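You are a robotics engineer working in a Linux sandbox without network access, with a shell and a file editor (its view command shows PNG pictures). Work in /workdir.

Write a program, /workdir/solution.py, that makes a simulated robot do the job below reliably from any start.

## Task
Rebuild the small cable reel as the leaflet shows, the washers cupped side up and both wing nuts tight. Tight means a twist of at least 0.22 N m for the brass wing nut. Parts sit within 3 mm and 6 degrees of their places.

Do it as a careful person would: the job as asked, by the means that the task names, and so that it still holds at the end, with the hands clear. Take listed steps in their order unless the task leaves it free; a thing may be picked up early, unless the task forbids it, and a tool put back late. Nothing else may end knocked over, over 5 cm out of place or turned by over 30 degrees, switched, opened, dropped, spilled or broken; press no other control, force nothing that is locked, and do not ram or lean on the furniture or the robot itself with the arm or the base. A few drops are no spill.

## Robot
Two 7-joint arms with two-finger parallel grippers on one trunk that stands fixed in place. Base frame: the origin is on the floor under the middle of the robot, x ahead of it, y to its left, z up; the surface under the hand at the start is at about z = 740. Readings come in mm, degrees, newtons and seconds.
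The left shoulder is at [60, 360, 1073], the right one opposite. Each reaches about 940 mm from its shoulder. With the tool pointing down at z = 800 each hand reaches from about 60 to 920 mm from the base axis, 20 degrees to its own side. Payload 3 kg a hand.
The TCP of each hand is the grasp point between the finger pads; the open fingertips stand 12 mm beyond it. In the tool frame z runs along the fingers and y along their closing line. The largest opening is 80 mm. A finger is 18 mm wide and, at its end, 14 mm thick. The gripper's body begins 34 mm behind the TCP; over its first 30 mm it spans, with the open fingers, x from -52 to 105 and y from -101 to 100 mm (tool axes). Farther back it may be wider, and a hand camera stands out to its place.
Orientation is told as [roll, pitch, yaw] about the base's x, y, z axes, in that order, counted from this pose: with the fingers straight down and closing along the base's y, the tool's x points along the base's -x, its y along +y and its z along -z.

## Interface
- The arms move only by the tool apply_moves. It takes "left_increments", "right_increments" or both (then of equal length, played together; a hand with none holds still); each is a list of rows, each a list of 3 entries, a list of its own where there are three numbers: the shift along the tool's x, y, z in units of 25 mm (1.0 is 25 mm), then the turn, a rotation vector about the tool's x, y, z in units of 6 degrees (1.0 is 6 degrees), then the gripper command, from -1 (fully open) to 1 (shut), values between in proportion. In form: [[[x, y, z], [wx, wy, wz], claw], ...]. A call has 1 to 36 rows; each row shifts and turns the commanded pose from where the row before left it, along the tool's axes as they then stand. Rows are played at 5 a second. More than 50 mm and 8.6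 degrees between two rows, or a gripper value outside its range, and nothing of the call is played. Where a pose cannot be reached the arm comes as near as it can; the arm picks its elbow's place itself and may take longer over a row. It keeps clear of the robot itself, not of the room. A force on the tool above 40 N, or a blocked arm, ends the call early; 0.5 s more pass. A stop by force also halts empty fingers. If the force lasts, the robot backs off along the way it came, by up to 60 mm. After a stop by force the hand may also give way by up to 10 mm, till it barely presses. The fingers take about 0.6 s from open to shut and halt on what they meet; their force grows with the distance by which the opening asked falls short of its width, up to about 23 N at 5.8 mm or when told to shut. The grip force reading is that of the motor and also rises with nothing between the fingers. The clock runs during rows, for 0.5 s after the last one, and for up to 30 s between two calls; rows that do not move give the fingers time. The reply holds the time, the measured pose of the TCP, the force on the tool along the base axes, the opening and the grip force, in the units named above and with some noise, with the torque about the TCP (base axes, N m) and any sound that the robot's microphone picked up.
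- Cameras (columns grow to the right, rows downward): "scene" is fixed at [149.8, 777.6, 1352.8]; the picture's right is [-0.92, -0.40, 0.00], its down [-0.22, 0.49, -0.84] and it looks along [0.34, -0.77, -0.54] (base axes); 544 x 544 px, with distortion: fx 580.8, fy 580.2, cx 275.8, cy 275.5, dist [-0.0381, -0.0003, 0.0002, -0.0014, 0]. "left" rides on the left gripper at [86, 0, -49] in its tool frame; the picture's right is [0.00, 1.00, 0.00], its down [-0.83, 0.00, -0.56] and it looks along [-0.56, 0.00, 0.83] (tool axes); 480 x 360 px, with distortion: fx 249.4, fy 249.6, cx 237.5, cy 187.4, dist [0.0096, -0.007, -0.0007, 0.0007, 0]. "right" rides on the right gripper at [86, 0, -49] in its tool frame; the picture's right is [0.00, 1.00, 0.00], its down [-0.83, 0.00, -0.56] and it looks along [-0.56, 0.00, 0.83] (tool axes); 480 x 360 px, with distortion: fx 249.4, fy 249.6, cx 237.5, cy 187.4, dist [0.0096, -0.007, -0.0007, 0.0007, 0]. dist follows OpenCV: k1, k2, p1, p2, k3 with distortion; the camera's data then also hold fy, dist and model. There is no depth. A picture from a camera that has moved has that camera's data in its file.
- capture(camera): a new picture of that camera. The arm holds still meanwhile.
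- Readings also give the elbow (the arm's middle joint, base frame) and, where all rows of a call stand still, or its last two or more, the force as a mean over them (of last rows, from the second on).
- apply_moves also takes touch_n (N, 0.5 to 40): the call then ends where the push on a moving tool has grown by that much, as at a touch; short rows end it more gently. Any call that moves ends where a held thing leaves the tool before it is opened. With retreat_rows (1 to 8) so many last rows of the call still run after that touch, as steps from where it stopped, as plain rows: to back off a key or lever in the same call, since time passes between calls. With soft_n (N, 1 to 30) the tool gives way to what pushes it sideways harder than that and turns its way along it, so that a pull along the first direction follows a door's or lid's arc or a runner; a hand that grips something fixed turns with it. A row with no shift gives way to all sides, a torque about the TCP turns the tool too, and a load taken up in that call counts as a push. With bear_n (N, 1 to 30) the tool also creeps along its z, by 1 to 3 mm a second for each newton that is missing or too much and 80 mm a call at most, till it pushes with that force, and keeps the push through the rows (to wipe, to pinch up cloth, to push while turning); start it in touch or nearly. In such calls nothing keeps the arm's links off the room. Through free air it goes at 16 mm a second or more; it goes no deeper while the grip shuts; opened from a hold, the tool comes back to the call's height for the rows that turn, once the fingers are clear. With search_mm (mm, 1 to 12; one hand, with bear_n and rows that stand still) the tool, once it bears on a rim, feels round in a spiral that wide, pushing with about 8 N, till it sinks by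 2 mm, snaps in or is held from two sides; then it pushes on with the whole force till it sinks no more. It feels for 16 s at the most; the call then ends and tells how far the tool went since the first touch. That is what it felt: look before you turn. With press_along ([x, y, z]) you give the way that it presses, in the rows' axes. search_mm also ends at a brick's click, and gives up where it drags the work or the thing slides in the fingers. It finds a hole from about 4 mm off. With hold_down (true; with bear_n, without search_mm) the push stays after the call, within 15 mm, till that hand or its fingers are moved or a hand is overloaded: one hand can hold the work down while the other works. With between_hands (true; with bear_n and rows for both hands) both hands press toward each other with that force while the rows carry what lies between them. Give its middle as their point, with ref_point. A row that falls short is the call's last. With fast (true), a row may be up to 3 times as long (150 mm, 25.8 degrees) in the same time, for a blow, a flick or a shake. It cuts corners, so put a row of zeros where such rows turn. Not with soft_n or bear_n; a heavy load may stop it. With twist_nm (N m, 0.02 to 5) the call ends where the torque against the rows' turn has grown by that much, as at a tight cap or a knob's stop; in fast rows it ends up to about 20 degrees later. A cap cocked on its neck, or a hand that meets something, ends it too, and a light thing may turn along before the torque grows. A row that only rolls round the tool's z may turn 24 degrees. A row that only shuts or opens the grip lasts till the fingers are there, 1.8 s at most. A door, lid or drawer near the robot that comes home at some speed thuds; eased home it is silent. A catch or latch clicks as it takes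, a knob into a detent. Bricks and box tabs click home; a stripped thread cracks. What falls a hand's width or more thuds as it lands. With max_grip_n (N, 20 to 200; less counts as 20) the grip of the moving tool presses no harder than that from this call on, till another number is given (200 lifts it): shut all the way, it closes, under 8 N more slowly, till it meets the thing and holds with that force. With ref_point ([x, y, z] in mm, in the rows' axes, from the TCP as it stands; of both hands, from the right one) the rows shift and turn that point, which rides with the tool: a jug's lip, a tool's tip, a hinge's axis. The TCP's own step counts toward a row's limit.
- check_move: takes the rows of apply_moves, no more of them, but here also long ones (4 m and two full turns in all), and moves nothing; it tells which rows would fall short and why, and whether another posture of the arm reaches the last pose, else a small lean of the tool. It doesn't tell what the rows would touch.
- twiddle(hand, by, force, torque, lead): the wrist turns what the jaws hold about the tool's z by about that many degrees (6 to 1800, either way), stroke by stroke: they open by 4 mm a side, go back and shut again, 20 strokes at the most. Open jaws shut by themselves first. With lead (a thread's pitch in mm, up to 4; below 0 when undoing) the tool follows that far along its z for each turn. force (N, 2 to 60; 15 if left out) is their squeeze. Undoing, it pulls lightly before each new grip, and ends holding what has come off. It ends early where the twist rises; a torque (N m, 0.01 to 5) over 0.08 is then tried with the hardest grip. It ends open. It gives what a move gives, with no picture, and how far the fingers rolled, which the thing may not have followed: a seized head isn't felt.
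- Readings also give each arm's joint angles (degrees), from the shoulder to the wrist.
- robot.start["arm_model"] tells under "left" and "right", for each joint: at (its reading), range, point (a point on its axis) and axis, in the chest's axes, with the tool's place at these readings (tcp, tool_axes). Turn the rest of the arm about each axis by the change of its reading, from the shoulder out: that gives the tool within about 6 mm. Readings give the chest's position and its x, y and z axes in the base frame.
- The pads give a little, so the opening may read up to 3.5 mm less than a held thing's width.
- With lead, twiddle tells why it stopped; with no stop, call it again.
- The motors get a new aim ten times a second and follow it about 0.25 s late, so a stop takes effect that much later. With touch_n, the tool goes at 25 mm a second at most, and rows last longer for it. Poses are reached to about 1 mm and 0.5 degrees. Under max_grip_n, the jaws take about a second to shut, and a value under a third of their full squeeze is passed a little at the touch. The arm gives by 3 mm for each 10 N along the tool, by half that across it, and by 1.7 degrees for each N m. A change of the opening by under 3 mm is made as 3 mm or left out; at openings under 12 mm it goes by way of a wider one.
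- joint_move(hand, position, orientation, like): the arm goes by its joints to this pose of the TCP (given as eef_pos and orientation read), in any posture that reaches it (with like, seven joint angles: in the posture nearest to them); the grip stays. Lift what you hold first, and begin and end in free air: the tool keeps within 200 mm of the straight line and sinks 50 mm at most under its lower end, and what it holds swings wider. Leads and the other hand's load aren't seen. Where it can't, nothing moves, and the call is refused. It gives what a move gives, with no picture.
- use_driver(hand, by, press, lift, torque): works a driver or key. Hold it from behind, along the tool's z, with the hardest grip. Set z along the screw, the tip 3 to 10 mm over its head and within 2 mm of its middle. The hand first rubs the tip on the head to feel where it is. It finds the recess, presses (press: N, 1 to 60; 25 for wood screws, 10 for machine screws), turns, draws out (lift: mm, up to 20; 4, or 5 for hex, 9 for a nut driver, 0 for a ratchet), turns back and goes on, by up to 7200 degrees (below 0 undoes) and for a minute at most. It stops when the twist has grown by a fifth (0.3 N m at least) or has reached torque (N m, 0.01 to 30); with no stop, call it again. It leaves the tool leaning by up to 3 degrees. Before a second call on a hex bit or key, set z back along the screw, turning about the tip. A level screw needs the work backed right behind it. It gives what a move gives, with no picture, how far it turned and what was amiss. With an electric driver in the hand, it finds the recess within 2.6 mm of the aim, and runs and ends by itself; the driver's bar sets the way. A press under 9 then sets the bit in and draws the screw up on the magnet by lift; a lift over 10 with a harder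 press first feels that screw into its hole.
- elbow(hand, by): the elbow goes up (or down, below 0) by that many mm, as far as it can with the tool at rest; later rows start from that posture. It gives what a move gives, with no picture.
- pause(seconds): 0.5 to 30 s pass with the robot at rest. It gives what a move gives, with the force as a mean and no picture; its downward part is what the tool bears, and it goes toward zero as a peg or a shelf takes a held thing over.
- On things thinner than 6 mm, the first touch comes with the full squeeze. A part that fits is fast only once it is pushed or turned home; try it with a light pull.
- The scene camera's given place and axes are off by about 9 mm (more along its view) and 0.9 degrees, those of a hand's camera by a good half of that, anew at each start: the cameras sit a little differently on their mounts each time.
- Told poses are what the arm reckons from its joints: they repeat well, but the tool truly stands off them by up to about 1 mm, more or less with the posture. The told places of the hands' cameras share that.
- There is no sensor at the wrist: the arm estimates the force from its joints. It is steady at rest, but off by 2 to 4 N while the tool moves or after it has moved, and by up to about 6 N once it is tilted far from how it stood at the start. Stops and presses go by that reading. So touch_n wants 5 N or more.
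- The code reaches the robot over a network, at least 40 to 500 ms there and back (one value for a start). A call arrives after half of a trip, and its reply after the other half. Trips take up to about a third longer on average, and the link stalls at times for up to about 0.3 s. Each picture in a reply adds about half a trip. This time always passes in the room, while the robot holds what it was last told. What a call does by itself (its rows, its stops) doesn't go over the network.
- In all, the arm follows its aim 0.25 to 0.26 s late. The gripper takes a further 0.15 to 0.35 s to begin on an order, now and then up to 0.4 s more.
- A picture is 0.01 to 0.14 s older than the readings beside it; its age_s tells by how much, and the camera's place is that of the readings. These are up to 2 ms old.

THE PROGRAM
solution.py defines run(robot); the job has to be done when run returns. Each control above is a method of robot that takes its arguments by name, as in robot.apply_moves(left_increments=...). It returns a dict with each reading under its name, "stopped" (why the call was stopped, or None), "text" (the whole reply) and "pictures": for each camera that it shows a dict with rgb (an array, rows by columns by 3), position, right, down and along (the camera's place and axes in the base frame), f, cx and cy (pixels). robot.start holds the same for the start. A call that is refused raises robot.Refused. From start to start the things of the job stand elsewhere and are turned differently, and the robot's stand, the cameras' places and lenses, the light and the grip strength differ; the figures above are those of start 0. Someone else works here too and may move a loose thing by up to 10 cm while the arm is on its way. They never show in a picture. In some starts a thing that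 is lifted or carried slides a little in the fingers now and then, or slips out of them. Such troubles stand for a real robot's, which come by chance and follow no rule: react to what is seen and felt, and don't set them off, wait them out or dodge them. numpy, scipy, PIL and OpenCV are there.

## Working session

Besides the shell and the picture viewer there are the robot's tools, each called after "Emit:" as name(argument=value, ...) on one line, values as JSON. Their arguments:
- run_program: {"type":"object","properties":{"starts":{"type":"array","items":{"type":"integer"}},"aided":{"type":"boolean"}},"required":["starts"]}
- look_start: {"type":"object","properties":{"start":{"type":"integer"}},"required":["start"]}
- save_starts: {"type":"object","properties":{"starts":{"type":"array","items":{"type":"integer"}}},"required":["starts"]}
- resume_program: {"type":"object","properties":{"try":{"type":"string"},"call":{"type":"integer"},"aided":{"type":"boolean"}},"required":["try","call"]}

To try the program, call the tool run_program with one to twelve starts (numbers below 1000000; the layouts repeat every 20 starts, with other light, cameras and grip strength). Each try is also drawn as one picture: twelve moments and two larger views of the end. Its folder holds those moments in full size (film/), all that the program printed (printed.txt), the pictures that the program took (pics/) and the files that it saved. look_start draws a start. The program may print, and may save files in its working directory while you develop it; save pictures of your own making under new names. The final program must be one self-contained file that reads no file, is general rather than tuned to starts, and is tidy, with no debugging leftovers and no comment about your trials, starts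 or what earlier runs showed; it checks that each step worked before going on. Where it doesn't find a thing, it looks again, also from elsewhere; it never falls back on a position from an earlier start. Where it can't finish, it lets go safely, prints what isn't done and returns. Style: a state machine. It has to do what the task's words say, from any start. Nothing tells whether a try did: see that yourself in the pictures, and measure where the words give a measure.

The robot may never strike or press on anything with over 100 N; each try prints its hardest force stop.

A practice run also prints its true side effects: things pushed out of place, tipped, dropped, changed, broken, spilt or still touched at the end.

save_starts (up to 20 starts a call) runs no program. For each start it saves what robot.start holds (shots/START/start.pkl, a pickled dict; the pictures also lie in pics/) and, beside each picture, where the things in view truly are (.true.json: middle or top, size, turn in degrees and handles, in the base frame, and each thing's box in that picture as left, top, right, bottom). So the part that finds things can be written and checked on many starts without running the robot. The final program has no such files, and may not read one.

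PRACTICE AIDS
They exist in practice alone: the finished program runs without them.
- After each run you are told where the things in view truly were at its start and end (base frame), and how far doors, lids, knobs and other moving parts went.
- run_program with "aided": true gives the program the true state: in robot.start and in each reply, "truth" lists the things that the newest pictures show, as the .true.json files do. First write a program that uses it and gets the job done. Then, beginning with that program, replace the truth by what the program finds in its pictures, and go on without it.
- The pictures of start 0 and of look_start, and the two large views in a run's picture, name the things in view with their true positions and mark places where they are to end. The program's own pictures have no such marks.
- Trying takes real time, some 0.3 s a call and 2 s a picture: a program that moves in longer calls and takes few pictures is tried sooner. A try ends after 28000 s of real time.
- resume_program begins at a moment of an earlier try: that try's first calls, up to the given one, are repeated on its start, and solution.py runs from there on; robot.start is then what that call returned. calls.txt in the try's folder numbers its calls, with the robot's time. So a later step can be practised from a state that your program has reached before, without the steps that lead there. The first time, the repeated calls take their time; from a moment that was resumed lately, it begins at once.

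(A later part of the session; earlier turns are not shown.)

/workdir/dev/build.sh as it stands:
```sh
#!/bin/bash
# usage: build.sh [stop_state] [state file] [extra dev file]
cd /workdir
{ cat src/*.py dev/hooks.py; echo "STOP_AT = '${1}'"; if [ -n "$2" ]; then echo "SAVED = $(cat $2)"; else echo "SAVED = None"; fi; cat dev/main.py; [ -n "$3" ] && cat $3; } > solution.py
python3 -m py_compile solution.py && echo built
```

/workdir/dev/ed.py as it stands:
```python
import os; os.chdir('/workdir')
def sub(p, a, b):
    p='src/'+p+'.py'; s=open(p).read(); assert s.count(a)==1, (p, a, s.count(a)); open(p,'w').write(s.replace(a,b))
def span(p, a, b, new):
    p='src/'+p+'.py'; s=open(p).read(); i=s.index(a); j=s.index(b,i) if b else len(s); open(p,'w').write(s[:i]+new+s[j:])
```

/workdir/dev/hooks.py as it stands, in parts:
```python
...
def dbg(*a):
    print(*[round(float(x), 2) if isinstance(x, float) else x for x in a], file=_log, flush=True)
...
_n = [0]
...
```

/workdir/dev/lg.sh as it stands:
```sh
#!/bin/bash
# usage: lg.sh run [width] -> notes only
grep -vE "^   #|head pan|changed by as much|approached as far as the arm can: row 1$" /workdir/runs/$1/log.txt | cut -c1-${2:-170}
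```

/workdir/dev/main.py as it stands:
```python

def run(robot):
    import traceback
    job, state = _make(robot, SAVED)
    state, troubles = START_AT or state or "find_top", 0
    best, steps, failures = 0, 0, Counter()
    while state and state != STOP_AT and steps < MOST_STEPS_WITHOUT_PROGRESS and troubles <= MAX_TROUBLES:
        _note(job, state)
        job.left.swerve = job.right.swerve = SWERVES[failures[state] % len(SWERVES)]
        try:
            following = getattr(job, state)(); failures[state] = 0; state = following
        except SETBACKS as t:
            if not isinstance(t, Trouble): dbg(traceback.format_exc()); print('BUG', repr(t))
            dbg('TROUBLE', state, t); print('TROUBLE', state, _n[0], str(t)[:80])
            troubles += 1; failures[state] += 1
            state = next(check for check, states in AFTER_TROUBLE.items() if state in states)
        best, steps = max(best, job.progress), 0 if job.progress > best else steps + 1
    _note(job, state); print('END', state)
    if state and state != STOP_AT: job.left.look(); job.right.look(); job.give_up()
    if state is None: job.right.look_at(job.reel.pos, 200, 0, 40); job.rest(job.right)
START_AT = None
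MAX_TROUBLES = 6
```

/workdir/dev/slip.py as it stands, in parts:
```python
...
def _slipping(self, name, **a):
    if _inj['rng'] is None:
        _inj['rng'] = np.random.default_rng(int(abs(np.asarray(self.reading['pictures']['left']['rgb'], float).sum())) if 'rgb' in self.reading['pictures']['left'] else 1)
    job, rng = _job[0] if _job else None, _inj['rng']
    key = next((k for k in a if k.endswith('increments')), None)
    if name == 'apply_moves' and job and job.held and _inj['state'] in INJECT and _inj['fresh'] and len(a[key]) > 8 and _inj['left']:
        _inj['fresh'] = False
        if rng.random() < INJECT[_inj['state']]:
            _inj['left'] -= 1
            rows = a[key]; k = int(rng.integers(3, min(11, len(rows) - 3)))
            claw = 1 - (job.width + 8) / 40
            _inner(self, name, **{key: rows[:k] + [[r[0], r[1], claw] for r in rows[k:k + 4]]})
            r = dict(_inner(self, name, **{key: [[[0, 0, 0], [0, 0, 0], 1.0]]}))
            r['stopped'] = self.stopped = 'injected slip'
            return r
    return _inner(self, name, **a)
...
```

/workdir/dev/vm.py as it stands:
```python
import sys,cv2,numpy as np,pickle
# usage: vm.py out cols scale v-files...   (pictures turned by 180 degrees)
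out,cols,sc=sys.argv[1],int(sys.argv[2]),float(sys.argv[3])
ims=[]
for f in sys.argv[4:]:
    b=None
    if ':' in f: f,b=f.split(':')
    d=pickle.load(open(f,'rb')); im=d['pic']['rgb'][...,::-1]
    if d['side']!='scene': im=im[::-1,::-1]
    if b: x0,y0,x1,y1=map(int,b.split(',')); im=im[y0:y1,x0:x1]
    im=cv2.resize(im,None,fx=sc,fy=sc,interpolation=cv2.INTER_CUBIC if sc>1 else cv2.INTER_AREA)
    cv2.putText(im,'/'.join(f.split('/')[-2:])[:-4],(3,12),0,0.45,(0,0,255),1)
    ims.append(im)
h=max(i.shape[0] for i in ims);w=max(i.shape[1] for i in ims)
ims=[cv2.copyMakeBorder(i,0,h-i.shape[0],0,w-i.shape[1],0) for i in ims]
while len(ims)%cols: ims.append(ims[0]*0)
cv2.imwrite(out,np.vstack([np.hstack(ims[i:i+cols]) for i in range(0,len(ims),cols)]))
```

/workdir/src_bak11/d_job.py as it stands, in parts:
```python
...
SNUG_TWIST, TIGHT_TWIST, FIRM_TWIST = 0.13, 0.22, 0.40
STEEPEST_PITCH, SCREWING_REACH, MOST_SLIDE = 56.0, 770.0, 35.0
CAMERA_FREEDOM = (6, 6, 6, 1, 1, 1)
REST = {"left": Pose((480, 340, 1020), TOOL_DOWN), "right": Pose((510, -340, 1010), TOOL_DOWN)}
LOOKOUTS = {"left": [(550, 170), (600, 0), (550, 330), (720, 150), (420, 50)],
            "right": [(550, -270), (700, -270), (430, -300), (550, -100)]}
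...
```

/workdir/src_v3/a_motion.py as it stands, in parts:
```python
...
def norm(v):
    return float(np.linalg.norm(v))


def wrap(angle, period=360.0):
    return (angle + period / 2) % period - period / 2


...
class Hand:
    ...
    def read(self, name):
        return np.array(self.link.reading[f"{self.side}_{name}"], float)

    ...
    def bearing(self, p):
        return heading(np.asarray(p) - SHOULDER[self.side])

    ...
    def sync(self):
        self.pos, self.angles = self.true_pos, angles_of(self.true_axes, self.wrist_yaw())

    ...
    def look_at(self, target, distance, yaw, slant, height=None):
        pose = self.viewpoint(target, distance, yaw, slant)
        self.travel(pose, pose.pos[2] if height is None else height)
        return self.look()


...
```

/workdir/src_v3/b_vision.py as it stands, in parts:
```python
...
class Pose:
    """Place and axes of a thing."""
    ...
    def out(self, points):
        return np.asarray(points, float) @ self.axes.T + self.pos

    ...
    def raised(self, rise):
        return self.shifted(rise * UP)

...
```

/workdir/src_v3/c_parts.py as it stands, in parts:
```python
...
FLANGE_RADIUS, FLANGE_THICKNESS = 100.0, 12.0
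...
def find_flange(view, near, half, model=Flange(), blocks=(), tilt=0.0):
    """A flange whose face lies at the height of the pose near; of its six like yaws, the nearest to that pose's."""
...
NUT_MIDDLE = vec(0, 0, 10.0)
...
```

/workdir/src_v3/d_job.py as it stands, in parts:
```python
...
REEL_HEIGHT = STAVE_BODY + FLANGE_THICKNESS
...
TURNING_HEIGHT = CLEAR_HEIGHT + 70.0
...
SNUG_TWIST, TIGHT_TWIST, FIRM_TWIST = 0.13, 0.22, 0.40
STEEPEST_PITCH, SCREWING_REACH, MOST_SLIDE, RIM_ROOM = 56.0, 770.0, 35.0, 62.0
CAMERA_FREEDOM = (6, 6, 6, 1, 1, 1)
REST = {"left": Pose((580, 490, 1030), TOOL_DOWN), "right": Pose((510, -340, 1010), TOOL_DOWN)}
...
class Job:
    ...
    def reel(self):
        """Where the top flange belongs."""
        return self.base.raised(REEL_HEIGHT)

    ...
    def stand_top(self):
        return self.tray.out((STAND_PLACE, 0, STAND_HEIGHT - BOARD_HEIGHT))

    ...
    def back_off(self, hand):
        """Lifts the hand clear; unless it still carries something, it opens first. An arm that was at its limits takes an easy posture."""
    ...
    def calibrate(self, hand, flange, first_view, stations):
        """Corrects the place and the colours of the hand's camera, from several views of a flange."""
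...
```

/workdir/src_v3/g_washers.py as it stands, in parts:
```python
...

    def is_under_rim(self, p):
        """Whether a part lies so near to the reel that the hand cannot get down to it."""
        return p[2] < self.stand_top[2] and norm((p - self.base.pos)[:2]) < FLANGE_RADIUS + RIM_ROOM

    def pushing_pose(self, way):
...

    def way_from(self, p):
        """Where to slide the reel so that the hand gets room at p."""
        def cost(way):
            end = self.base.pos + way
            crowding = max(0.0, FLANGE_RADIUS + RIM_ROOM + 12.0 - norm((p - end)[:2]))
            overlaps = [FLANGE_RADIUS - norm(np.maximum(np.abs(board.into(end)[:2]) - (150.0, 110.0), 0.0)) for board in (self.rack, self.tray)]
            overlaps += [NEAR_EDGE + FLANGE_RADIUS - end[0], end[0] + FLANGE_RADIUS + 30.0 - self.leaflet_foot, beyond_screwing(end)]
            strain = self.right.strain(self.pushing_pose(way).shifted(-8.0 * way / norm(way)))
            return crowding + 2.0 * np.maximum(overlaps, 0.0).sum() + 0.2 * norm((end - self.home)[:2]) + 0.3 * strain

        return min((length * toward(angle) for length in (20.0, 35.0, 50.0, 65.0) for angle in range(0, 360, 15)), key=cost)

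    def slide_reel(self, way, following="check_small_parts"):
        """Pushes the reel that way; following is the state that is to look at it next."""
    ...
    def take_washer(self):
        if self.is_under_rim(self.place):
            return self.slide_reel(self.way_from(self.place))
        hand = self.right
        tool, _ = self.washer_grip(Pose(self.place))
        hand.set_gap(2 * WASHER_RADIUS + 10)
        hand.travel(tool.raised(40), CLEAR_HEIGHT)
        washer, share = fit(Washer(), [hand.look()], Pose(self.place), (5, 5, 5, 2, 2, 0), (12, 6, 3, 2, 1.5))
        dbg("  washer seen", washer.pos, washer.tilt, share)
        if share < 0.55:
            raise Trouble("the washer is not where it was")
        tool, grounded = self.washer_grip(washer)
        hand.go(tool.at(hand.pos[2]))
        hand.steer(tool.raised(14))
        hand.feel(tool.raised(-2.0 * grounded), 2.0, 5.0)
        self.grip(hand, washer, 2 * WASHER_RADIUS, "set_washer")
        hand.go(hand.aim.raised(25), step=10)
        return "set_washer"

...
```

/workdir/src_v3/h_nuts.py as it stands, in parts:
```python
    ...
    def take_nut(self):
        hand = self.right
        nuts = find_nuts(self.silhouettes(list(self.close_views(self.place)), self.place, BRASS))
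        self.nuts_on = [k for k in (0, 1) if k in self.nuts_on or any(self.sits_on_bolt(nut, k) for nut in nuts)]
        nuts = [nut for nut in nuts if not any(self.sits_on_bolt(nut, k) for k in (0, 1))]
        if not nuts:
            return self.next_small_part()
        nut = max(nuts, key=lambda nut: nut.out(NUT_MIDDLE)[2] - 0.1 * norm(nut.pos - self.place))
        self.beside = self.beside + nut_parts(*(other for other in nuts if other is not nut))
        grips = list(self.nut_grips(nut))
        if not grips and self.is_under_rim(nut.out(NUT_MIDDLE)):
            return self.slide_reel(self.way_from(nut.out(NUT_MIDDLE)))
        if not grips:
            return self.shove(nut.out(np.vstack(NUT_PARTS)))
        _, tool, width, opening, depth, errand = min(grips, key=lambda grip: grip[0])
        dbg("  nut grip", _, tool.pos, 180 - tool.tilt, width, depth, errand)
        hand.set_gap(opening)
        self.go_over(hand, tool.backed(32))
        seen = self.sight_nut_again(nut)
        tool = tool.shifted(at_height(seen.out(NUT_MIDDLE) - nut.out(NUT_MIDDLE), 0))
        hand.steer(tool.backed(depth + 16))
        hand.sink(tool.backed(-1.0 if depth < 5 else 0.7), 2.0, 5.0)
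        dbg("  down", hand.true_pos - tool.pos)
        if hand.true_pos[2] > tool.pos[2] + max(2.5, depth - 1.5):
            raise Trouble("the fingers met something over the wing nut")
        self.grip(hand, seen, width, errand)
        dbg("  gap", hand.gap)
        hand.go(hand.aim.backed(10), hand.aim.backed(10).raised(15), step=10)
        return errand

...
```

```bash
cd /workdir; cat > /tmp/e.py <<'EOF'
exec(open('dev/ed.py').read())
sub('d_job','''STEEPEST_PITCH, SCREWING_REACH, MOST_SLIDE, RIM_ROOM = 56.0, 770.0, 35.0, 62.0
''','''STEEPEST_PITCH, SCREWING_REACH, MOST_SLIDE = 56.0, 770.0, 35.0
# How far from the reel's rim a fallen part may have to lie: a nut, unlike a washer, sets the yaw of the hand.
WASHER_ROOM, NUT_ROOM = 62.0, 120.0
''')
sub('g_washers','''    def is_under_rim(self, p):
        """Whether a part lies so near to the reel that the hand cannot get down to it."""
        return p[2] < self.stand_top[2] and norm((p - self.base.pos)[:2]) < FLANGE_RADIUS + RIM_ROOM
''','''    def is_under_rim(self, p, room):
        """Whether a part lies low down with less than that room to the reel."""
        return p[2] < self.stand_top[2] and norm((p - self.base.pos)[:2]) < FLANGE_RADIUS + room
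''')
sub('g_washers','''    def way_from(self, p):
        """Where to slide the reel so that the hand gets room at p."""
''','''    def way_from(self, p, room):
        """Where to slide the reel so that there is that room at p, or nearer to it."""
''')
sub('g_washers','FLANGE_RADIUS + RIM_ROOM + 12.0','FLANGE_RADIUS + room + 12.0')
sub('g_washers','''        if self.is_under_rim(self.place):
            return self.slide_reel(self.way_from(self.place))''','''        if self.is_under_rim(self.place, WASHER_ROOM):
            return self.slide_reel(self.way_from(self.place, WASHER_ROOM))''')
sub('h_nuts','''self.is_under_rim(nut.out(NUT_MIDDLE)):
            return self.slide_reel(self.way_from(nut.out(NUT_MIDDLE)))''','''self.is_under_rim(nut.out(NUT_MIDDLE), NUT_ROOM):
            return self.slide_reel(self.way_from(nut.out(NUT_MIDDLE), NUT_ROOM))''')
EOF
python3 /tmp/e.py; time OMP_NUM_THREADS=1 python3 dev/q2.py 12 2>&1 | tail -60
```

```text
[0, 1, 2, 3, 4, 5, 6, 7, 8, 9, 10, 11, 12, 13, 14, 15, 16, 17, 18, 19]
ok 232 of 240 [('S', 129), ('', 85), ('SS', 10), ('Sp', 4), ('SSp', 2), ('SSSS', 1), ('p', 1)] stray [ 64.  67. 116.]
(6, 6006, False, 'S--------', 354, 188, 49)
(7, 7008, False, 'S--------', 343, 155, 66)
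(9, 9004, False, 'SSSSSSSSS', 26, 132, 78)
(11, 11004, False, 'Sp-------', 46, 196, 34)
(11, 11008, False, 'S--------', -34, 194, 36)
(13, 13003, False, 'S--------', 358, 158, 65)
(13, 13010, False, 'S--------', -36, 197, 35)
(18, 18003, False, 'S--------', -46, 199, 35)
real	1m7.236s
user	1m59.759s
sys	0m1.908s
```

```bash
cd /workdir; cat > /tmp/recal.py <<'EOF'
_make0 = _make
def _make(robot, saved):
    job, state = _make0(robot, saved)
    for h in (job.left, job.right):
        h.sync(); h.camera_fix = np.zeros(6); h.colour_cast = np.zeros(3, np.float32)
    job.held = None; job.nuts_on, job.nuts_tight = [], []
    job.base = Pose((545, 9, job.base.pos[2]), yaw=-176)
    job.back_off(job.right)
    view = job.right.look_at(job.reel.pos, 300, job.right.bearing(job.reel.pos), 15, TURNING_HEIGHT)
    top = find_flange(view, job.reel, 200.0)
    top, views = job.calibrate(job.right, top, view, ((-30, 15, 240), (30, 42, 260), (140, 22, 230)))
    dbg('recal', top.pos, top.yaw, job.right.camera_fix, job.home)
    job.base = Pose(top.raised(-REEL_HEIGHT).pos, yaw=-176 + wrap(top.yaw + 176, 60))
    _n[0] = 1000
    return job, 'check_small_parts'
EOF
dev/build.sh "" runs/063_start113/state344.txt /tmp/recal.py
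```

```text
built
```

Emit:
resume_program(try="067_start213", call=509, aided=true)

```text
start 213: the program ran to its end; ended at 1504 s after 418 calls; force stops 0; side effects: none; picture: runs/068_start213/film.png
truly, at the start (base frame, mm): bolted reel flange middle [541.0, 10.0, 803.0], turned -174.0 degrees; reel stave middle [504.0, 387.0, 801.0], turned -3.0 degrees; reel stave middle [501.0, 319.0, 801.0], turned -3.0 degrees; reel stave middle [498.0, 251.0, 801.0], turned -3.0 degrees; reel stave middle [624.0, 382.0, 801.0], turned -3.0 degrees; reel stave middle [621.0, 314.0, 801.0], turned -3.0 degrees; reel stave middle [618.0, 246.0, 801.0], turned -3.0 degrees; loose reel flange middle [578.0, -236.0, 790.0], turned -85.0 degrees; cupped washer middle [414.0, -167.0, 761.0], turned -85.0 degrees; cupped washer middle [419.0, -219.0, 761.0], turned -85.0 degrees; brass wing nut middle [423.0, -275.0, 762.0], turned 5.0 degrees; brass wing nut middle [428.0, -329.0, 762.0], turned 5.0 degrees; flange board middle [533.0, -240.0, 762.0], turned -85.0 degrees; leaflet middle [820.0, -41.0, 873.0], turned -86.0 degrees; stave board middle [561.0, 317.0, 750.0], turned -93.0 degrees
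truly, at the end (base frame, mm): bolted reel flange middle [514.0, 26.0, 803.0], turned -175.0 degrees; reel stave middle [490.0, -26.0, 797.0], turned -115.0 degrees; reel stave middle [481.0, 74.0, 797.0], turned -55.0 degrees; reel stave middle [572.0, 32.0, 797.0], turned -175.0 degrees; reel stave middle [547.0, -21.0, 797.0], turned 125.0 degrees; reel stave middle [456.0, 20.0, 797.0], turned 5.0 degrees; reel stave middle [538.0, 79.0, 797.0], turned -115.0 degrees; loose reel flange middle [514.0, 26.0, 843.0], turned -174.0 degrees; cupped washer middle [481.0, 23.0, 851.0], turned -112.0 degrees; cupped washer middle [548.0, 30.0, 851.0], turned -100.0 degrees; brass wing nut middle [548.0, 29.0, 861.0], turned -66.0 degrees; brass wing nut middle [480.0, 23.0, 861.0], turned 156.0 degrees; flange board middle [533.0, -240.0, 762.0], turned -85.0 degrees; stave board middle [561.0, 317.0, 750.0], turned -93.0 degrees
The reel is rebuilt and both wing nuts are tight.
END None
```

```bash
cd /workdir; dev/lg.sh 068_start213 150 | grep -E "recal|STATE|TROUBLE|slide|shove|nut grip|>>" | head -50; grep -E "twist" runs/068_start213/log.txt | tail -24 | cut -c1-100
```

```text
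recal [544.17  10.9  848.42] -175.45 [-0.9  -2.1  -2.99 -0.61 -0.35 -0.62] [541.73   9.8  757.21]
STATE check_small_parts after call 1000
STATE run_down after call 1005
STATE find_nut after call 1036
STATE take_nut after call 1040
  slide [-45.96  45.96   0.  ] [614.82 -61.43 852.12] [  0.   0. 135.]
STATE check_small_parts after call 1049
STATE find_nut after call 1054
STATE take_nut after call 1056
  slide [-62.79  16.82   0.  ] [595.72  28.24 852.12] [  0.   0. 165.]
STATE check_small_parts after call 1066
STATE find_nut after call 1071
STATE take_nut after call 1073
  nut grip 55.29 [615.67 -78.28 752.49] 0.0 16.5 6.0 lay_nut
STATE lay_nut after call 1084
STATE take_nut after call 1092
  nut grip -30.72 [ 606.75 -250.5   793.86] 34.34 38.6 8.0 stand_nut
STATE stand_nut after call 1102
STATE take_nut after call 1110
  nut grip -34.71 [ 569.58 -220.57  801.26] 0.63 38.6 10.0 set_nut
STATE set_nut after call 1120
STATE run_down after call 1127
STATE tighten after call 1322
STATE finish after call 1386
  slide [ 75.53 -42.97  -0.  ] [352.64 117.37 852.03] [  0.     0.   150.37]
STATE finish after call 1393
STATE None after call 1404
  twist 0 0.03 [-4.3  -4.9  -2.05] 1.6
  twist 8 0.14 [-2.5  -4.2  -2.25] 0.8
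  twist 4 0.03 [-2.9  -4.    0.85] 0.8
  twist 8 -0.21 [-0.5  -1.6  -1.15] 0.8
  twist 8 -0.1 [ 0.6   0.3  -1.05] 0.8
  twist 8 0.21 [-3.   -1.6   3.85] 0.8
  twist 4 0.43 [ 0.1  -1.2  -3.05] 0.8
  twist 4 0.52 [-1.7   0.1  -2.45] 0.8
  twist -1.5 0.26 [-2.9  -2.3   1.25] 0.8
  twist -1.5 0.1 [-4.2  -1.7  -0.35] 0.8
  twist 0 -0.07 [-3.3  -4.3  -4.45] 1.6
  twist 0 -0.02 [-3.9  -5.5  -0.45] 1.2
  twist 8 0.05 [ 2.   -1.8  -4.35] 0.0
  twist 0 -0.01 [-3.3  -4.   -3.85] 1.6
  twist 0 0.0 [-2.8  -1.7  -0.95] 1.5
  twist 8 0.03 [-2.7  -3.7  -1.55] 1.0
  twist 8 -0.06 [-3.6  -6.2   0.25] 1.0
  twist 8 0.23 [ 0.   -1.   -2.05] 1.0
  twist 4 0.37 [-0.2  -1.7   0.75] 1.0
  twist 4 0.6 [-0.4  -0.6  -2.15] 1.0
  twist 4 0.62 [-1.1  -0.6   0.25] 1.0
  twist -1.5 0.33 [-0.3  -0.6  -0.85] 1.0
  twist -1.5 0.29 [-1.5  -2.2  -0.05] 0.9
  twist -1.5 0.19 [-0.2  -0.9   0.85] 0.9
```

```bash
cd /workdir; cat > /tmp/inj.py <<'EOF'
INJECT_STATES = {'set_nut': 0.9, 'lay_nut': 0.3}
EOF
sed 's/k = int(rng.integers(3, min(11, len(rows) - 3)))/k = int(rng.integers(max(3, len(rows) \/\/ 3), len(rows) - 3))/' dev/slip.py >> /tmp/inj.py; grep -n "k = int" /tmp/inj.py; dev/build.sh "" "" /tmp/inj.py
```

```text
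18:            rows = a[key]; k = int(rng.integers(max(3, len(rows) // 3), len(rows) - 3))
built
```

Emit:
run_program(starts=[309,310,311,316,317,318], aided=true)

```text
start 309: the program ran to its end; ended at 1524 s after 902 calls; force stops 0; side effects: none; picture: runs/069_start309/film.png
truly, at the start (base frame, mm): bolted reel flange middle [430.0, 15.0, 803.0], turned 177.0 degrees; reel stave middle [384.0, 395.0, 801.0], turned -7.0 degrees; reel stave middle [376.0, 327.0, 801.0], turned -7.0 degrees; reel stave middle [368.0, 260.0, 801.0], turned -7.0 degrees; reel stave middle [504.0, 381.0, 801.0], turned -7.0 degrees; reel stave middle [495.0, 313.0, 801.0], turned -7.0 degrees; reel stave middle [487.0, 246.0, 801.0], turned -7.0 degrees; loose reel flange middle [469.0, -263.0, 790.0], turned -79.0 degrees; cupped washer middle [300.0, -212.0, 761.0], turned -79.0 degrees; cupped washer middle [310.0, -263.0, 761.0], turned -79.0 degrees; brass wing nut middle [331.0, -352.0, 757.0], turned -70.0 degrees; brass wing nut middle [395.0, -373.0, 757.0], turned -55.0 degrees; stave board middle [436.0, 320.0, 750.0], turned -97.0 degrees; flange board middle [425.0, -272.0, 762.0], turned -79.0 degrees; leaflet middle [738.0, 150.0, 873.0], turned -95.0 degrees
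truly, at the end (base frame, mm): bolted reel flange middle [427.0, 45.0, 803.0], turned 168.0 degrees; reel stave middle [445.0, -10.0, 797.0], turned -72.0 degrees; reel stave middle [371.0, 57.0, 797.0], turned -12.0 degrees; reel stave middle [466.0, 89.0, 797.0], turned -132.0 degrees; reel stave middle [388.0, 2.0, 797.0], turned -132.0 degrees; reel stave middle [409.0, 100.0, 797.0], turned -72.0 degrees; reel stave middle [484.0, 33.0, 797.0], turned 168.0 degrees; loose reel flange middle [427.0, 46.0, 843.0], turned -12.0 degrees; cupped washer middle [394.0, 52.0, 851.0], turned -106.0 degrees; cupped washer middle [460.0, 38.0, 851.0], turned -94.0 degrees; brass wing nut middle [394.0, 52.0, 861.0], turned -74.0 degrees; brass wing nut middle [461.0, 38.0, 861.0], turned -6.0 degrees; flange board middle [426.0, -277.0, 762.0], turned -80.0 degrees; stave board middle [436.0, 320.0, 750.0], turned -97.0 degrees; leaflet middle [738.0, 150.0, 873.0], turned -95.0 degrees
TROUBLE set_nut 252 the right hand did not get through: injected slip
TROUBLE take_nut 261 the wing nut is not where it was
TROUBLE take_nut 270 the wing nut is not where it was
TROUBLE take_nut 279 the wing nut is not where it was
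TROUBLE take_nut 288 the wing nut is not where it was
TROUBLE take_nut 300 the wing nut is not where it was
TROUBLE take_nut 309 the wing nut is not where it was
TROUBLE set_nut 348 the right hand did not get through: injected slip
The reel is rebuilt and both wing nuts are tight.
END None

start 310: the program ran to its end; ended at 1524 s after 921 calls; force stops 0; side effects: none; picture: runs/069_start310/film.png
truly, at the start (base frame, mm): bolted reel flange middle [745.0, 25.0, 803.0], turned -67.0 degrees; reel stave middle [659.0, 376.0, 801.0], turned 14.0 degrees; reel stave middle [676.0, 310.0, 801.0], turned 14.0 degrees; reel stave middle [692.0, 244.0, 801.0], turned 14.0 degrees; reel stave middle [776.0, 405.0, 801.0], turned 14.0 degrees; reel stave middle [792.0, 339.0, 801.0], turned 14.0 degrees; reel stave middle [808.0, 273.0, 801.0], turned 14.0 degrees; loose reel flange middle [777.0, -260.0, 790.0], turned -90.0 degrees; cupped washer middle [620.0, -178.0, 761.0], turned -90.0 degrees; cupped washer middle [620.0, -230.0, 761.0], turned -90.0 degrees; brass wing nut middle [711.0, -376.0, 748.0], turned -149.0 degrees; brass wing nut middle [654.0, -353.0, 757.0], turned 107.0 degrees; stave board middle [734.0, 324.0, 750.0], turned -76.0 degrees; flange board middle [732.0, -260.0, 762.0], turned -90.0 degrees
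truly, at the end (base frame, mm): bolted reel flange middle [720.0, 9.0, 803.0], turned -73.0 degrees; reel stave middle [663.0, 22.0, 797.0], turned -13.0 degrees; reel stave middle [760.0, 50.0, 797.0], turned 47.0 degrees; reel stave middle [737.0, -47.0, 797.0], turned -73.0 degrees; reel stave middle [680.0, -34.0, 797.0], turned 47.0 degrees; reel stave middle [704.0, 64.0, 797.0], turned -73.0 degrees; reel stave middle [777.0, -5.0, 797.0], turned -13.0 degrees; loose reel flange middle [720.0, 9.0, 843.0], turned -73.0 degrees; cupped washer middle [710.0, 41.0, 851.0], turned -114.0 degrees; cupped washer middle [730.0, -23.0, 851.0], turned -109.0 degrees; brass wing nut middle [730.0, -24.0, 861.0], turned -50.0 degrees; brass wing nut middle [711.0, 41.0, 861.0], turned -80.0 degrees; flange board middle [732.0, -260.0, 762.0], turned -90.0 degrees; stave board middle [734.0, 324.0, 750.0], turned -76.0 degrees
TROUBLE take_stave 44 the left hand did not get through: stopped in row 4 (left hand): the held thing 
TROUBLE take_stave 73 the left hand did not get through: stopped in row 4 (left hand): the held thing 
TROUBLE set_stave 87 the left hand did not get through: stopped in row 14 (left hand): the held thing
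TROUBLE take_stave 131 the left hand did not get through: stopped in row 4 (left hand): the held thing 
TROUBLE set_nut 353 the right hand did not get through: injected slip
TROUBLE set_nut 373 the right hand did not get through: injected slip
The reel is rebuilt and both wing nuts are tight.
END None

start 311: the program ran to its end; ended at 1694 s after 891 calls; force stops 0; side effects: none; picture: runs/069_start311/film.png
truly, at the start (base frame, mm): bolted reel flange middle [506.0, 104.0, 803.0], turned 116.0 degrees; reel stave middle [426.0, 449.0, 801.0], turned -2.0 degrees; reel stave middle [424.0, 381.0, 801.0], turned -2.0 degrees; reel stave middle [421.0, 313.0, 801.0], turned -2.0 degrees; reel stave middle [546.0, 444.0, 801.0], turned -2.0 degrees; reel stave middle [543.0, 376.0, 801.0], turned -2.0 degrees; reel stave middle [541.0, 308.0, 801.0], turned -2.0 degrees; loose reel flange middle [547.0, -195.0, 790.0], turned -91.0 degrees; cupped washer middle [392.0, -110.0, 761.0], turned -91.0 degrees; cupped washer middle [391.0, -162.0, 761.0], turned -91.0 degrees; brass wing nut middle [397.0, -250.0, 757.0], turned -20.0 degrees; stave board middle [483.0, 379.0, 750.0], turned -92.0 degrees; leaflet middle [804.0, 115.0, 873.0], turned -97.0 degrees; flange board middle [502.0, -194.0, 762.0], turned -91.0 degrees
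truly, at the end (base frame, mm): bolted reel flange middle [486.0, 128.0, 803.0], turned 95.0 degrees; reel stave middle [438.0, 95.0, 797.0], turned 35.0 degrees; reel stave middle [480.0, 186.0, 797.0], turned -85.0 degrees; reel stave middle [538.0, 103.0, 797.0], turned 154.0 degrees; reel stave middle [433.0, 153.0, 797.0], turned -25.0 degrees; reel stave middle [533.0, 161.0, 797.0], turned -145.0 degrees; reel stave middle [490.0, 71.0, 797.0], turned -85.0 degrees; loose reel flange middle [485.0, 128.0, 843.0], turned -85.0 degrees; cupped washer middle [482.0, 162.0, 851.0], turned -133.0 degrees; cupped washer middle [488.0, 94.0, 851.0], turned -126.0 degrees; brass wing nut middle [483.0, 162.0, 861.0], turned 107.0 degrees; brass wing nut middle [488.0, 94.0, 861.0], turned -10.0 degrees; flange board middle [503.0, -190.0, 762.0], turned -91.0 degrees; stave board middle [483.0, 379.0, 750.0], turned -92.0 degrees
TROUBLE set_nut 261 the right hand did not get through: injected slip
TROUBLE set_nut 333 the right hand did not get through: injected slip
The reel is rebuilt and both wing nuts are tight.
END None

start 316: the program ran to its end; ended at 1221 s after 710 calls; force stops 0; side effects: none; picture: runs/069_start316/film.png
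truly, at the start (base frame, mm): bolted reel flange middle [385.0, -83.0, 803.0], turned -62.0 degrees; reel stave middle [394.0, 295.0, 801.0], turned -8.0 degrees; reel stave middle [384.0, 227.0, 801.0], turned -8.0 degrees; reel stave middle [375.0, 160.0, 801.0], turned -8.0 degrees; reel stave middle [513.0, 278.0, 801.0], turned -8.0 degrees; reel stave middle [503.0, 210.0, 801.0], turned -8.0 degrees; reel stave middle [493.0, 143.0, 801.0], turned -8.0 degrees; loose reel flange middle [510.0, -349.0, 790.0], turned -89.0 degrees; cupped washer middle [351.0, -271.0, 761.0], turned -89.0 degrees; cupped washer middle [352.0, -323.0, 761.0], turned -89.0 degrees; brass wing nut middle [349.0, -445.0, 757.0], turned 157.0 degrees; brass wing nut middle [415.0, -442.0, 757.0], turned 168.0 degrees; stave board middle [444.0, 219.0, 750.0], turned -98.0 degrees; leaflet middle [733.0, -8.0, 873.0], turned -91.0 degrees; flange board middle [465.0, -350.0, 762.0], turned -89.0 degrees
truly, at the end (base frame, mm): bolted reel flange middle [385.0, -30.0, 803.0], turned -71.0 degrees; reel stave middle [328.0, -20.0, 797.0], turned -11.0 degrees; reel stave middle [422.0, 14.0, 797.0], turned -131.0 degrees; reel stave middle [347.0, -74.0, 797.0], turned -131.0 degrees; reel stave middle [365.0, 24.0, 797.0], turned -71.0 degrees; reel stave middle [442.0, -40.0, 797.0], turned 169.0 degrees; loose reel flange middle [385.0, -30.0, 843.0], turned -71.0 degrees; cupped washer middle [373.0, 2.0, 851.0], turned -104.0 degrees; cupped washer middle [395.0, -62.0, 851.0], turned -92.0 degrees; brass wing nut middle [396.0, -62.0, 861.0], turned -22.0 degrees; brass wing nut middle [604.0, -170.0, 750.0], turned 124.0 degrees; flange board middle [465.0, -349.0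, 762.0], turned -88.0 degrees; stave board middle [444.0, 219.0, 750.0], turned -98.0 degrees; leaflet middle [733.0, -8.0, 873.0], turned -91.0 degrees
TROUBLE set_nut 245 the right hand did not get through: injected slip
TROUBLE take_nut 256 the brass thing does not look like a wing nut
TROUBLE take_nut 267 the brass thing does not look like a wing nut
TROUBLE take_nut 280 the brass thing does not look like a wing nut
TROUBLE set_nut 316 the right hand did not get through: injected slip
TROUBLE take_nut 577 the brass thing does not look like a wing nut
TROUBLE take_nut 590 the brass thing does not look like a wing nut
TROUBLE take_nut 624 the brass thing does not look like a wing nut
TROUBLE take_nut 638 the brass thing does not look like a wing nut
TROUBLE take_nut 700 the fingers met something over the wing nut
END check_small_parts
Not done: 1 wing nut(s) to tighten, 1 last check to pass

start 317: the program ran to its end; ended at 1443 s after 884 calls; force stops 1, the hardest at 40 N; side effects: none; picture: runs/069_start317/film.png
truly, at the start (base frame, mm): bolted reel flange middle [502.0, 104.0, 803.0], turned 116.0 degrees; reel stave middle [442.0, 454.0, 801.0], turned -1.0 degrees; reel stave middle [441.0, 386.0, 801.0], turned -1.0 degrees; reel stave middle [439.0, 318.0, 801.0], turned -1.0 degrees; reel stave middle [562.0, 452.0, 801.0], turned -1.0 degrees; reel stave middle [561.0, 384.0, 801.0], turned -1.0 degrees; reel stave middle [559.0, 316.0, 801.0], turned -1.0 degrees; loose reel flange middle [531.0, -185.0, 790.0], turned -87.0 degrees; cupped washer middle [369.0, -112.0, 761.0], turned -87.0 degrees; cupped washer middle [372.0, -164.0, 761.0], turned -87.0 degrees; brass wing nut middle [483.0, -308.0, 748.0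], turned 80.0 degrees; brass wing nut middle [420.0, -263.0, 757.0], turned 67.0 degrees; stave board middle [501.0, 385.0, 750.0], turned -91.0 degrees; flange board middle [486.0, -187.0, 762.0], turned -87.0 degrees
truly, at the end (base frame, mm): bolted reel flange middle [498.0, 135.0, 803.0], turned 103.0 degrees; reel stave middle [456.0, 95.0, 797.0], turned 44.0 degrees; reel stave middle [484.0, 191.0, 797.0], turned -77.0 degrees; reel stave middle [554.0, 118.0, 797.0], turned 163.0 degrees; reel stave middle [442.0, 151.0, 797.0], turned -17.0 degrees; reel stave middle [540.0, 175.0, 797.0], turned -136.0 degrees; reel stave middle [511.0, 79.0, 797.0], turned -77.0 degrees; loose reel flange middle [498.0, 135.0, 843.0], turned -77.0 degrees; cupped washer middle [490.0, 168.0, 851.0], turned -122.0 degrees; cupped washer middle [506.0, 102.0, 851.0], turned -115.0 degrees; brass wing nut middle [506.0, 102.0, 861.0], turned -20.0 degrees; brass wing nut middle [490.0, 168.0, 861.0], turned -87.0 degrees; flange board middle [485.0, -181.0, 762.0], turned -87.0 degrees; stave board middle [501.0, 386.0, 750.0], turned -91.0 degrees
TROUBLE set_nut 255 the right hand did not get through: injected slip
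TROUBLE set_nut 278 the right hand did not get through: injected slip
TROUBLE take_nut 308 the right hand did not get through: stopped in row 9 (right hand): the arm was b
The reel is rebuilt and both wing nuts are tight.
END None

start 318: the program ran to its end; ended at 1663 s after 887 calls; force stops 0; side effects: none; picture: runs/069_start318/film.png
truly, at the start (base frame, mm): bolted reel flange middle [483.0, -88.0, 803.0], turned 31.0 degrees; reel stave middle [359.0, 265.0, 801.0], turned 3.0 degrees; reel stave middle [363.0, 197.0, 801.0], turned 3.0 degrees; reel stave middle [366.0, 129.0, 801.0], turned 3.0 degrees; reel stave middle [479.0, 271.0, 801.0], turned 3.0 degrees; reel stave middle [482.0, 203.0, 801.0], turned 3.0 degrees; reel stave middle [486.0, 136.0, 801.0], turned 3.0 degrees; loose reel flange middle [476.0, -367.0, 790.0], turned -94.0 degrees; cupped washer middle [325.0, -274.0, 761.0], turned -94.0 degrees; cupped washer middle [321.0, -326.0, 761.0], turned -94.0 degrees; brass wing nut middle [439.0, -481.0, 748.0], turned -166.0 degrees; brass wing nut middle [339.0, -437.0, 757.0], turned 30.0 degrees; leaflet middle [756.0, 10.0, 873.0], turned -96.0 degrees; flange board middle [431.0, -364.0, 762.0], turned -94.0 degrees; stave board middle [422.0, 200.0, 750.0], turned -87.0 degrees
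truly, at the end (base frame, mm): bolted reel flange middle [490.0, -80.0, 803.0], turned 23.0 degrees; reel stave middle [536.0, -115.0, 797.0], turned 143.0 degrees; reel stave middle [437.0, -102.0, 797.0], turned 23.0 degrees; reel stave middle [497.0, -22.0, 797.0], turned -97.0 degrees; reel stave middle [483.0, -137.0, 797.0], turned -97.0 degrees; reel stave middle [444.0, -45.0, 797.0], turned -37.0 degrees; reel stave middle [544.0, -57.0, 797.0], turned -157.0 degrees; loose reel flange middle [490.0, -80.0, 843.0], turned -157.0 degrees; cupped washer middle [459.0, -93.0, 851.0], turned -118.0 degrees; cupped washer middle [521.0, -66.0, 851.0], turned -98.0 degrees; brass wing nut middle [521.0, -67.0, 861.0], turned -93.0 degrees; brass wing nut middle [459.0, -93.0, 861.0], turned -20.0 degrees; flange board middle [431.0, -362.0, 762.0], turned -94.0 degrees; stave board middle [422.0, 200.0, 750.0], turned -87.0 degrees
TROUBLE lay_nut 201 the right hand did not get through: stopped in row 16 (right hand): the held thi
TROUBLE set_nut 262 the right hand did not get through: injected slip
TROUBLE set_nut 284 the right hand did not get through: injected slip
The reel is rebuilt and both wing nuts are tight.
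END None
```

```bash
cd /workdir; dev/lg.sh 069_start316 130 | sed -n '/STATE check_small_parts after call 245/,/STATE set_nut/p' | grep -E "nuts|nut found|TROUBLE|slide|shove|nut grip" | head -14; echo ...; dev/lg.sh 069_start316 130 | sed -n '/after call 5[0-9][0-9]/,$p' | grep -E "nuts|nut found|TROUBLE|slide|shove|nut grip|down" | head -30; echo 309; dev/lg.sh 069_start309 130 | sed -n '/after call 252/,/after call 33/p' | grep -E "nuts|nut found|TROUBLE|slide|shove|nut grip" | head -20; echo 317; grep -B8 "TROUBLE take_nut" runs/069_start317/log.txt | cut -c1-200 | tail -9
```

```text
  nuts []
  nuts [array([ 346.76, -445.1 ,  756.17]), array([ 440.83, -195.42,  747.22])]
  nut found [(array([ 441.59, -195.92,  749.15]), 2, 10), (array([ 441.6 , -195.92,  749.17]), 2, 10)] 0.21032378
TROUBLE take_nut the brass thing does not look like a wing nut
  nuts []
  nuts [array([ 346.58, -444.97,  756.23]), array([ 440.52, -195.38,  747.34])]
  nut found [(array([ 441.51, -195.91,  748.52]), 2, 10), (array([ 441.52, -195.91,  748.55]), 2, 10)] 0.21097316
TROUBLE take_nut the brass thing does not look like a wing nut
  nuts []
  nuts [array([ 346.69, -444.54,  756.75]), array([ 440.79, -195.23,  747.17])]
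  nut found [(array([ 441.59, -196.53,  750.25]), 3, 10), (array([ 441.62, -196.51,  750.23]), 3, 10)] 0.20969826
TROUBLE take_nut the brass thing does not look like a wing nut
  nuts []
  nuts [array([ 346.54, -444.4 ,  756.72]), array([ 440.71, -195.45,  747.6 ])]
...
  nuts [array([ 554.31, -170.99,  747.62])]
  nut found [(array([ 558.57, -178.58,  753.33]), 50, -2), (array([ 562.15, -178.55,  758.72]), 67, 22)] 0.19149898
TROUBLE take_nut the brass thing does not look like a wing nut
  nuts []
  nuts []
  nuts [array([ 557.98, -178.13,  747.45])]
  nut found [(array([ 557.49, -178.97,  754.38]), 59, -7), (array([ 561.93, -178.27,  757.34]), 66, 24)] 0.16816658
TROUBLE take_nut the brass thing does not look like a wing nut
  nuts []
  nuts []
  nuts [array([ 558.24, -177.87,  747.88])]
  nut found [(array([ 558.27, -178.42,  751.07]), 178, 10)] 0.05938711
  slide [-17.32  10.     0.  ] [488.45 -90.9  852.24] [  0.   0. 150.]
  nuts []
  nuts []
  nuts [array([ 560.5 , -178.16,  747.58])]
  nut found [(array([ 558.47, -178.45,  752.42]), 52, -3), (array([ 562.31, -178.66,  757.7 ]), 68, 26)] 0.1836779
TROUBLE take_nut the brass thing does not look like a wing nut
  nuts []
  nuts []
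  nuts [array([ 559.77, -177.84,  747.57])]
  nut found [(array([ 555.94, -178.96,  755.38]), 63, -4), (array([ 561.85, -178.09,  753.11]), 57, 23)] 0.18265048
TROUBLE take_nut the brass thing does not look like a wing nut
  nuts []
  nuts []
  nuts [array([ 559.79, -178.05,  747.81])]
  nut found [(array([ 558.39, -178.47,  750.9 ]), 178, 10)] 0.058658786
  shove -11.86 [ 530.95 -194.35  754.9 ] -150.0 [29.1 16.8  0. ] 18.26
  nuts []
  nuts []
309
  nuts [array([453.83, -79.75, 855.89])]
TROUBLE take_nut the wing nut is not where it was
  nuts [array([452.8 , -80.1 , 856.05])]
TROUBLE take_nut the wing nut is not where it was
  nuts [array([453.16, -79.66, 856.03])]
TROUBLE take_nut the wing nut is not where it was
  nuts [array([453.93, -80.05, 855.25])]
TROUBLE take_nut the wing nut is not where it was
  nuts [array([454.21, -79.86, 855.88])]
TROUBLE take_nut the wing nut is not where it was
  nuts [array([453.64, -79.37, 855.69])]
TROUBLE take_nut the wing nut is not where it was
  nuts []
  nuts [array([ 330.91, -352.87,  756.48]), array([ 463.98, -116.94,  747.76])]
  nut found [(array([ 463.03, -116.08,  748.71]), 0, 25)] 0.13845058
  slide [-16.82  62.79   0.  ] [455.68 -80.33 852.05] [  0.   0. 105.]
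  nuts []
317
   #306 t539.3 apply r n13 p[498.1,-180.6,865.1] o[0.0,4.3,111.4] F[0.3,-0.5,0.1] T[-0.09,-0.01,0.03] g31.2/0.0 j[-5,10,27,142,-18,30,-74] e[193,-335,1370] 
   #307 capture right
  nut found [(array([ 498.16, -185.48,  791.01]), 88, 13)] 0.02198353
  nut grip -23.35 [ 498.85 -192.37  792.81] 35.48 38.6 10.0 stand_nut
   #308 t543.1 apply r n11 p[490.6,-195.1,864.8] o[-27.0,-22.2,114.4] F[-0.9,0.2,-0.2] T[-0.33,0.01,-0.55] g47.1/0.0 j[-60,33,76,156,30,-9,-132] e[223,-481,1328] 
      >> the right forearm leant on something, up to 42 N
      >> hardest press of base, trunk or arm so far: 40 N
      >> stopped in row 9 (right hand): the arm was blocked (forearm on something outside); the commanded pose is now the measured one
TROUBLE take_nut the right hand did not get through: stopped in row 9 (right hand): the arm was blocked (forearm on something outside); the commanded pose is now the measured one
```

```bash
cd /workdir; f(){ ls runs/$1/v*.pkl | awk -F'/v' -v a=$2 -v b=$3 '{n=$2+0} n>=a && n<=b'; }; python3 dev/vm.py m.png 4 0.66 $(f 069_start316 252 256 | tail -2) $(f 069_start316 570 577 | tail -2) $(f 069_start316 618 624 | tail -2) $(f 069_start316 690 700 | tail -2) $(f 069_start309 253 261 | tail -2) $(f 069_start309 310 320 | head -2)
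```

```text
(no output)
```

View /workdir/m.png

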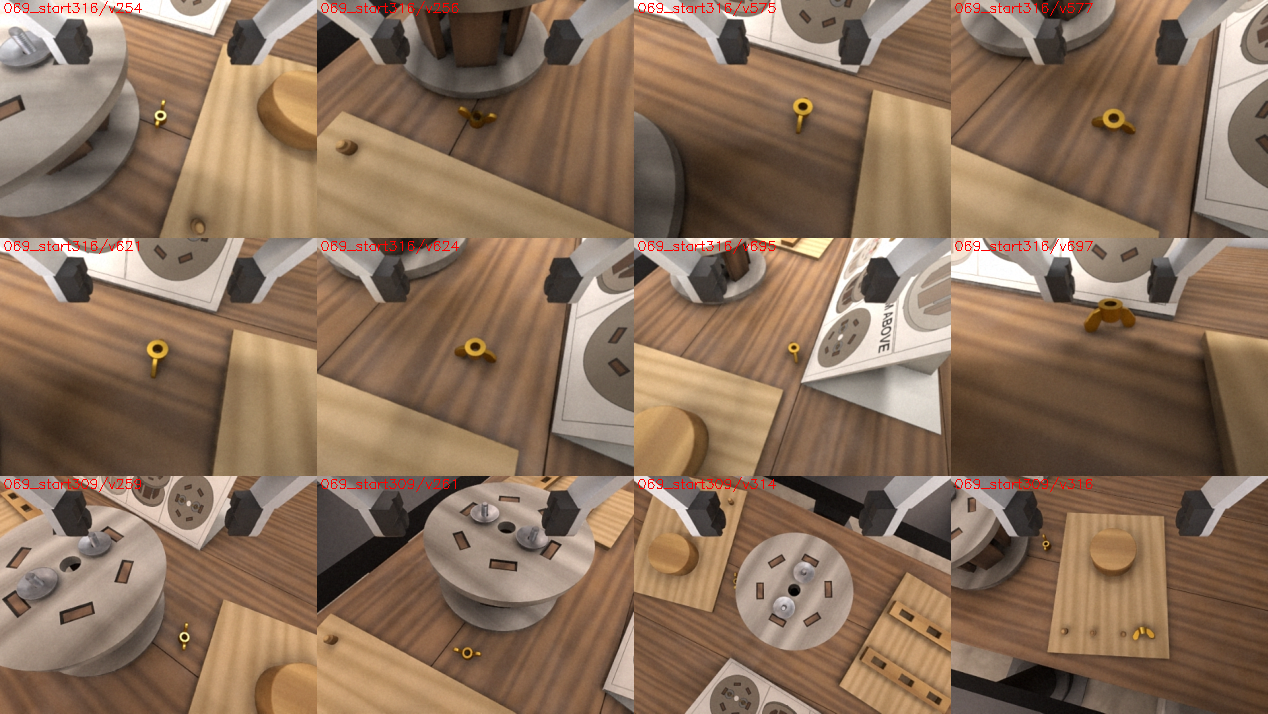

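```bash
cd /workdir; for s in 215 218; do cat runs/067_start$s/printed.txt | cut -c1-200; awk '{print $4,$5,$6,$7,$8}' runs/067_start$s/calls.txt | sort | uniq -c; done; echo; grep -hE "leant on|the arm was blocked|above 40|force on the tool (was|exceed)|force limit" runs/0[4-6]*/log.txt | grep ">>" | sed -E 's/[0-9]+/N/g' | sort | uniq -c | sort -rn | head; grep -lE "leant on" runs/0[4-6]*/log.txt | tr '\n' ' '; ls runs/0[4-6]*/log.txt | wc -l; grep -B16 "leant on" runs/069_start317/log.txt | grep -E "STATE|#" | cut -c1-175
```

```text
The reel is rebuilt and both wing nuts are tight.
    566 apply_moves    
    173 capture    
      4 check_move    
      2 elbow    
set_washer: the right hand did not get through: stopped in row 5 (right hand): the held thing left the tool; the commanded pose is now the measured one
The reel is rebuilt and both wing nuts are tight.
    647 apply_moves    
    203 capture    
      4 check_move    
      1 elbow    
      3 joint_move    

     18       >> the right forearm leant on something, up to N N
      2       >> stopped in row N (right hand): the arm was blocked; the commanded pose is now the measured one
      2       >> stopped in row N (right hand): the arm was blocked (forearm on something outside); the commanded pose is now the measured one
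runs/044_start8/log.txt runs/069_start317/log.txt 92
   #299 t526.3 apply r n3 p[501.5,-186.3,849.1] o[-2.9,-0.7,9.9] F[0.3,-1.3,-0.2] T[-0.01,0.08,0.06] g15.0/32.0 j[5,12,15,142,-14,26,23] e[202,-325,1365] 
   #300 t528.1 apply r n6 p[500.6,-185.8,816.1] o[-2.4,0.4,9.9] F[-0.7,-1.5,0.2] T[0.04,-0.02,0.06] g15.0/31.9 j[6,18,14,141,-16,23,25] e[229,-322,1350] 
   #301 t531.3 apply r n13 p[500.4,-185.3,797.2] o[-2.9,-0.1,10.4] F[0.4,-0.8,-0.1] T[-0.13,0.01,-0.01] g15.0/31.7 j[8,21,11,140,-20,21,27] e[243,-317,1340] {'touch_n': 5.0}
   #302 t532.5 apply r n1 p[500.2,-185.4,797.5] o[-2.9,-0.1,10.4] F[-0.1,-1.3,2.6] T[-0.04,0.12,-0.01] g31.2/0.1 j[8,20,12,141,-20,21,27] e[242,-317,1341] 
   #303 t534.3 apply r n6 p[499.8,-185.4,856.9] o[-2.9,-0.1,10.4] F[0.0,-0.6,0.1] T[-0.07,0.1,-0.1] g31.2/0.1 j[5,11,16,142,-12,28,22] e[195,-325,1368] 
STATE take_nut after call 303
   #304 t535.9 apply r n5 p[507.6,-184.0,865.1] o[-0.1,4.1,21.6] F[-1.1,-0.8,0.6] T[-0.06,-0.01,-0.02] g31.2/0.0 j[2,12,19,138,-7,35,5] e[200,-328,1366] 
   #305 capture right
   #306 t539.3 apply r n13 p[498.1,-180.6,865.1] o[0.0,4.3,111.4] F[0.3,-0.5,0.1] T[-0.09,-0.01,0.03] g31.2/0.0 j[-5,10,27,142,-18,30,-74] e[193,-335,1370] 
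   #307 capture right
   #308 t543.1 apply r n11 p[490.6,-195.1,864.8] o[-27.0,-22.2,114.4] F[-0.9,0.2,-0.2] T[-0.33,0.01,-0.55] g47.1/0.0 j[-60,33,76,156,30,-9,-132] e[223,-481,1328] 
```

```bash
cd /workdir; grep -hE ">>" runs/0[4-6]*/log.txt | sed -E 's/-?[0-9.]+/N/g' | cut -c1-130 | sort | uniq -c | sort -rn | head -20; for f in $(grep -lE "exceeded|over 40|force above|too high|limit" runs/0[4-6]*/log.txt | tail -8); do echo $f; awk '/^STATE/{s=$2} /^   #/{l=$0} />>/ && /exceeded|over 40|force above|too high/{print s, substr(l,1,120)}' $f | head -2; done
```

```text
    712       >> hardest press of base, trunk or arm so far: N N
    534       >> head pan, tilt: [N, N]
    425       >> stopped in row N (right hand): the force on the tool changed by as much as was asked; the commanded pose now lies on the 
    343       >> stopped in row N (left hand): the force on the tool changed by as much as was asked; the commanded pose now lies on the r
    182       >> left hand out of reach, approached as far as the arm can: row N
    164       >> right hand out of reach, approached as far as the arm can: row N
     89       >> stops so far: N, the hardest at N N
     64       >> heard: thud
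     34       >> stopped in row N (left hand): the held thing left the tool; the commanded pose is now the measured one
     32       >> stopped in row N (right hand): the torque grew by the amount asked; the commanded pose is now the measured one
     19       >> right hand out of reach, approached as far as the arm can: row N (row N: the arm is stretched; short by N mm and N degree
     19       >> left hand out of reach, approached as far as the arm can: row N (row N: joint N, N at its end (N is at the shoulder); sho
     18       >> the right forearm leant on something, up to N N
     15       >> left hand out of reach, approached as far as the arm can: row N (row N: the arm would meet the other arm; short by N mm a
      8       >> stopped in row N (right hand): the force on the tool passed its limit at N N (the readings are from after the stop); the 
      6       >> stopped in row N (right hand): the held thing left the tool; the commanded pose is now the measured one
      6       >> left hand out of reach, approached as far as the arm can: row N (row N: the arm is stretched; short by N mm and N degrees
      4       >> left hand out of reach, approached as far as the arm can: row N (row N: the arm would meet the robot's body; short by N m
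      3       >> stopped in row N (right hand): the force on the tool passed its limit at N N (the readings are from after the stop) (hand
      3       >> stopped in row N (left hand): the force on the tool passed its limit at N N (the readings are from after the stop); the c
runs/041_start16/log.txt
runs/042_start0/log.txt
runs/044_start8/log.txt
runs/045_start11/log.txt
runs/048_start49/log.txt
runs/048_start55/log.txt
runs/056_start82/log.txt
runs/069_start317/log.txt
```

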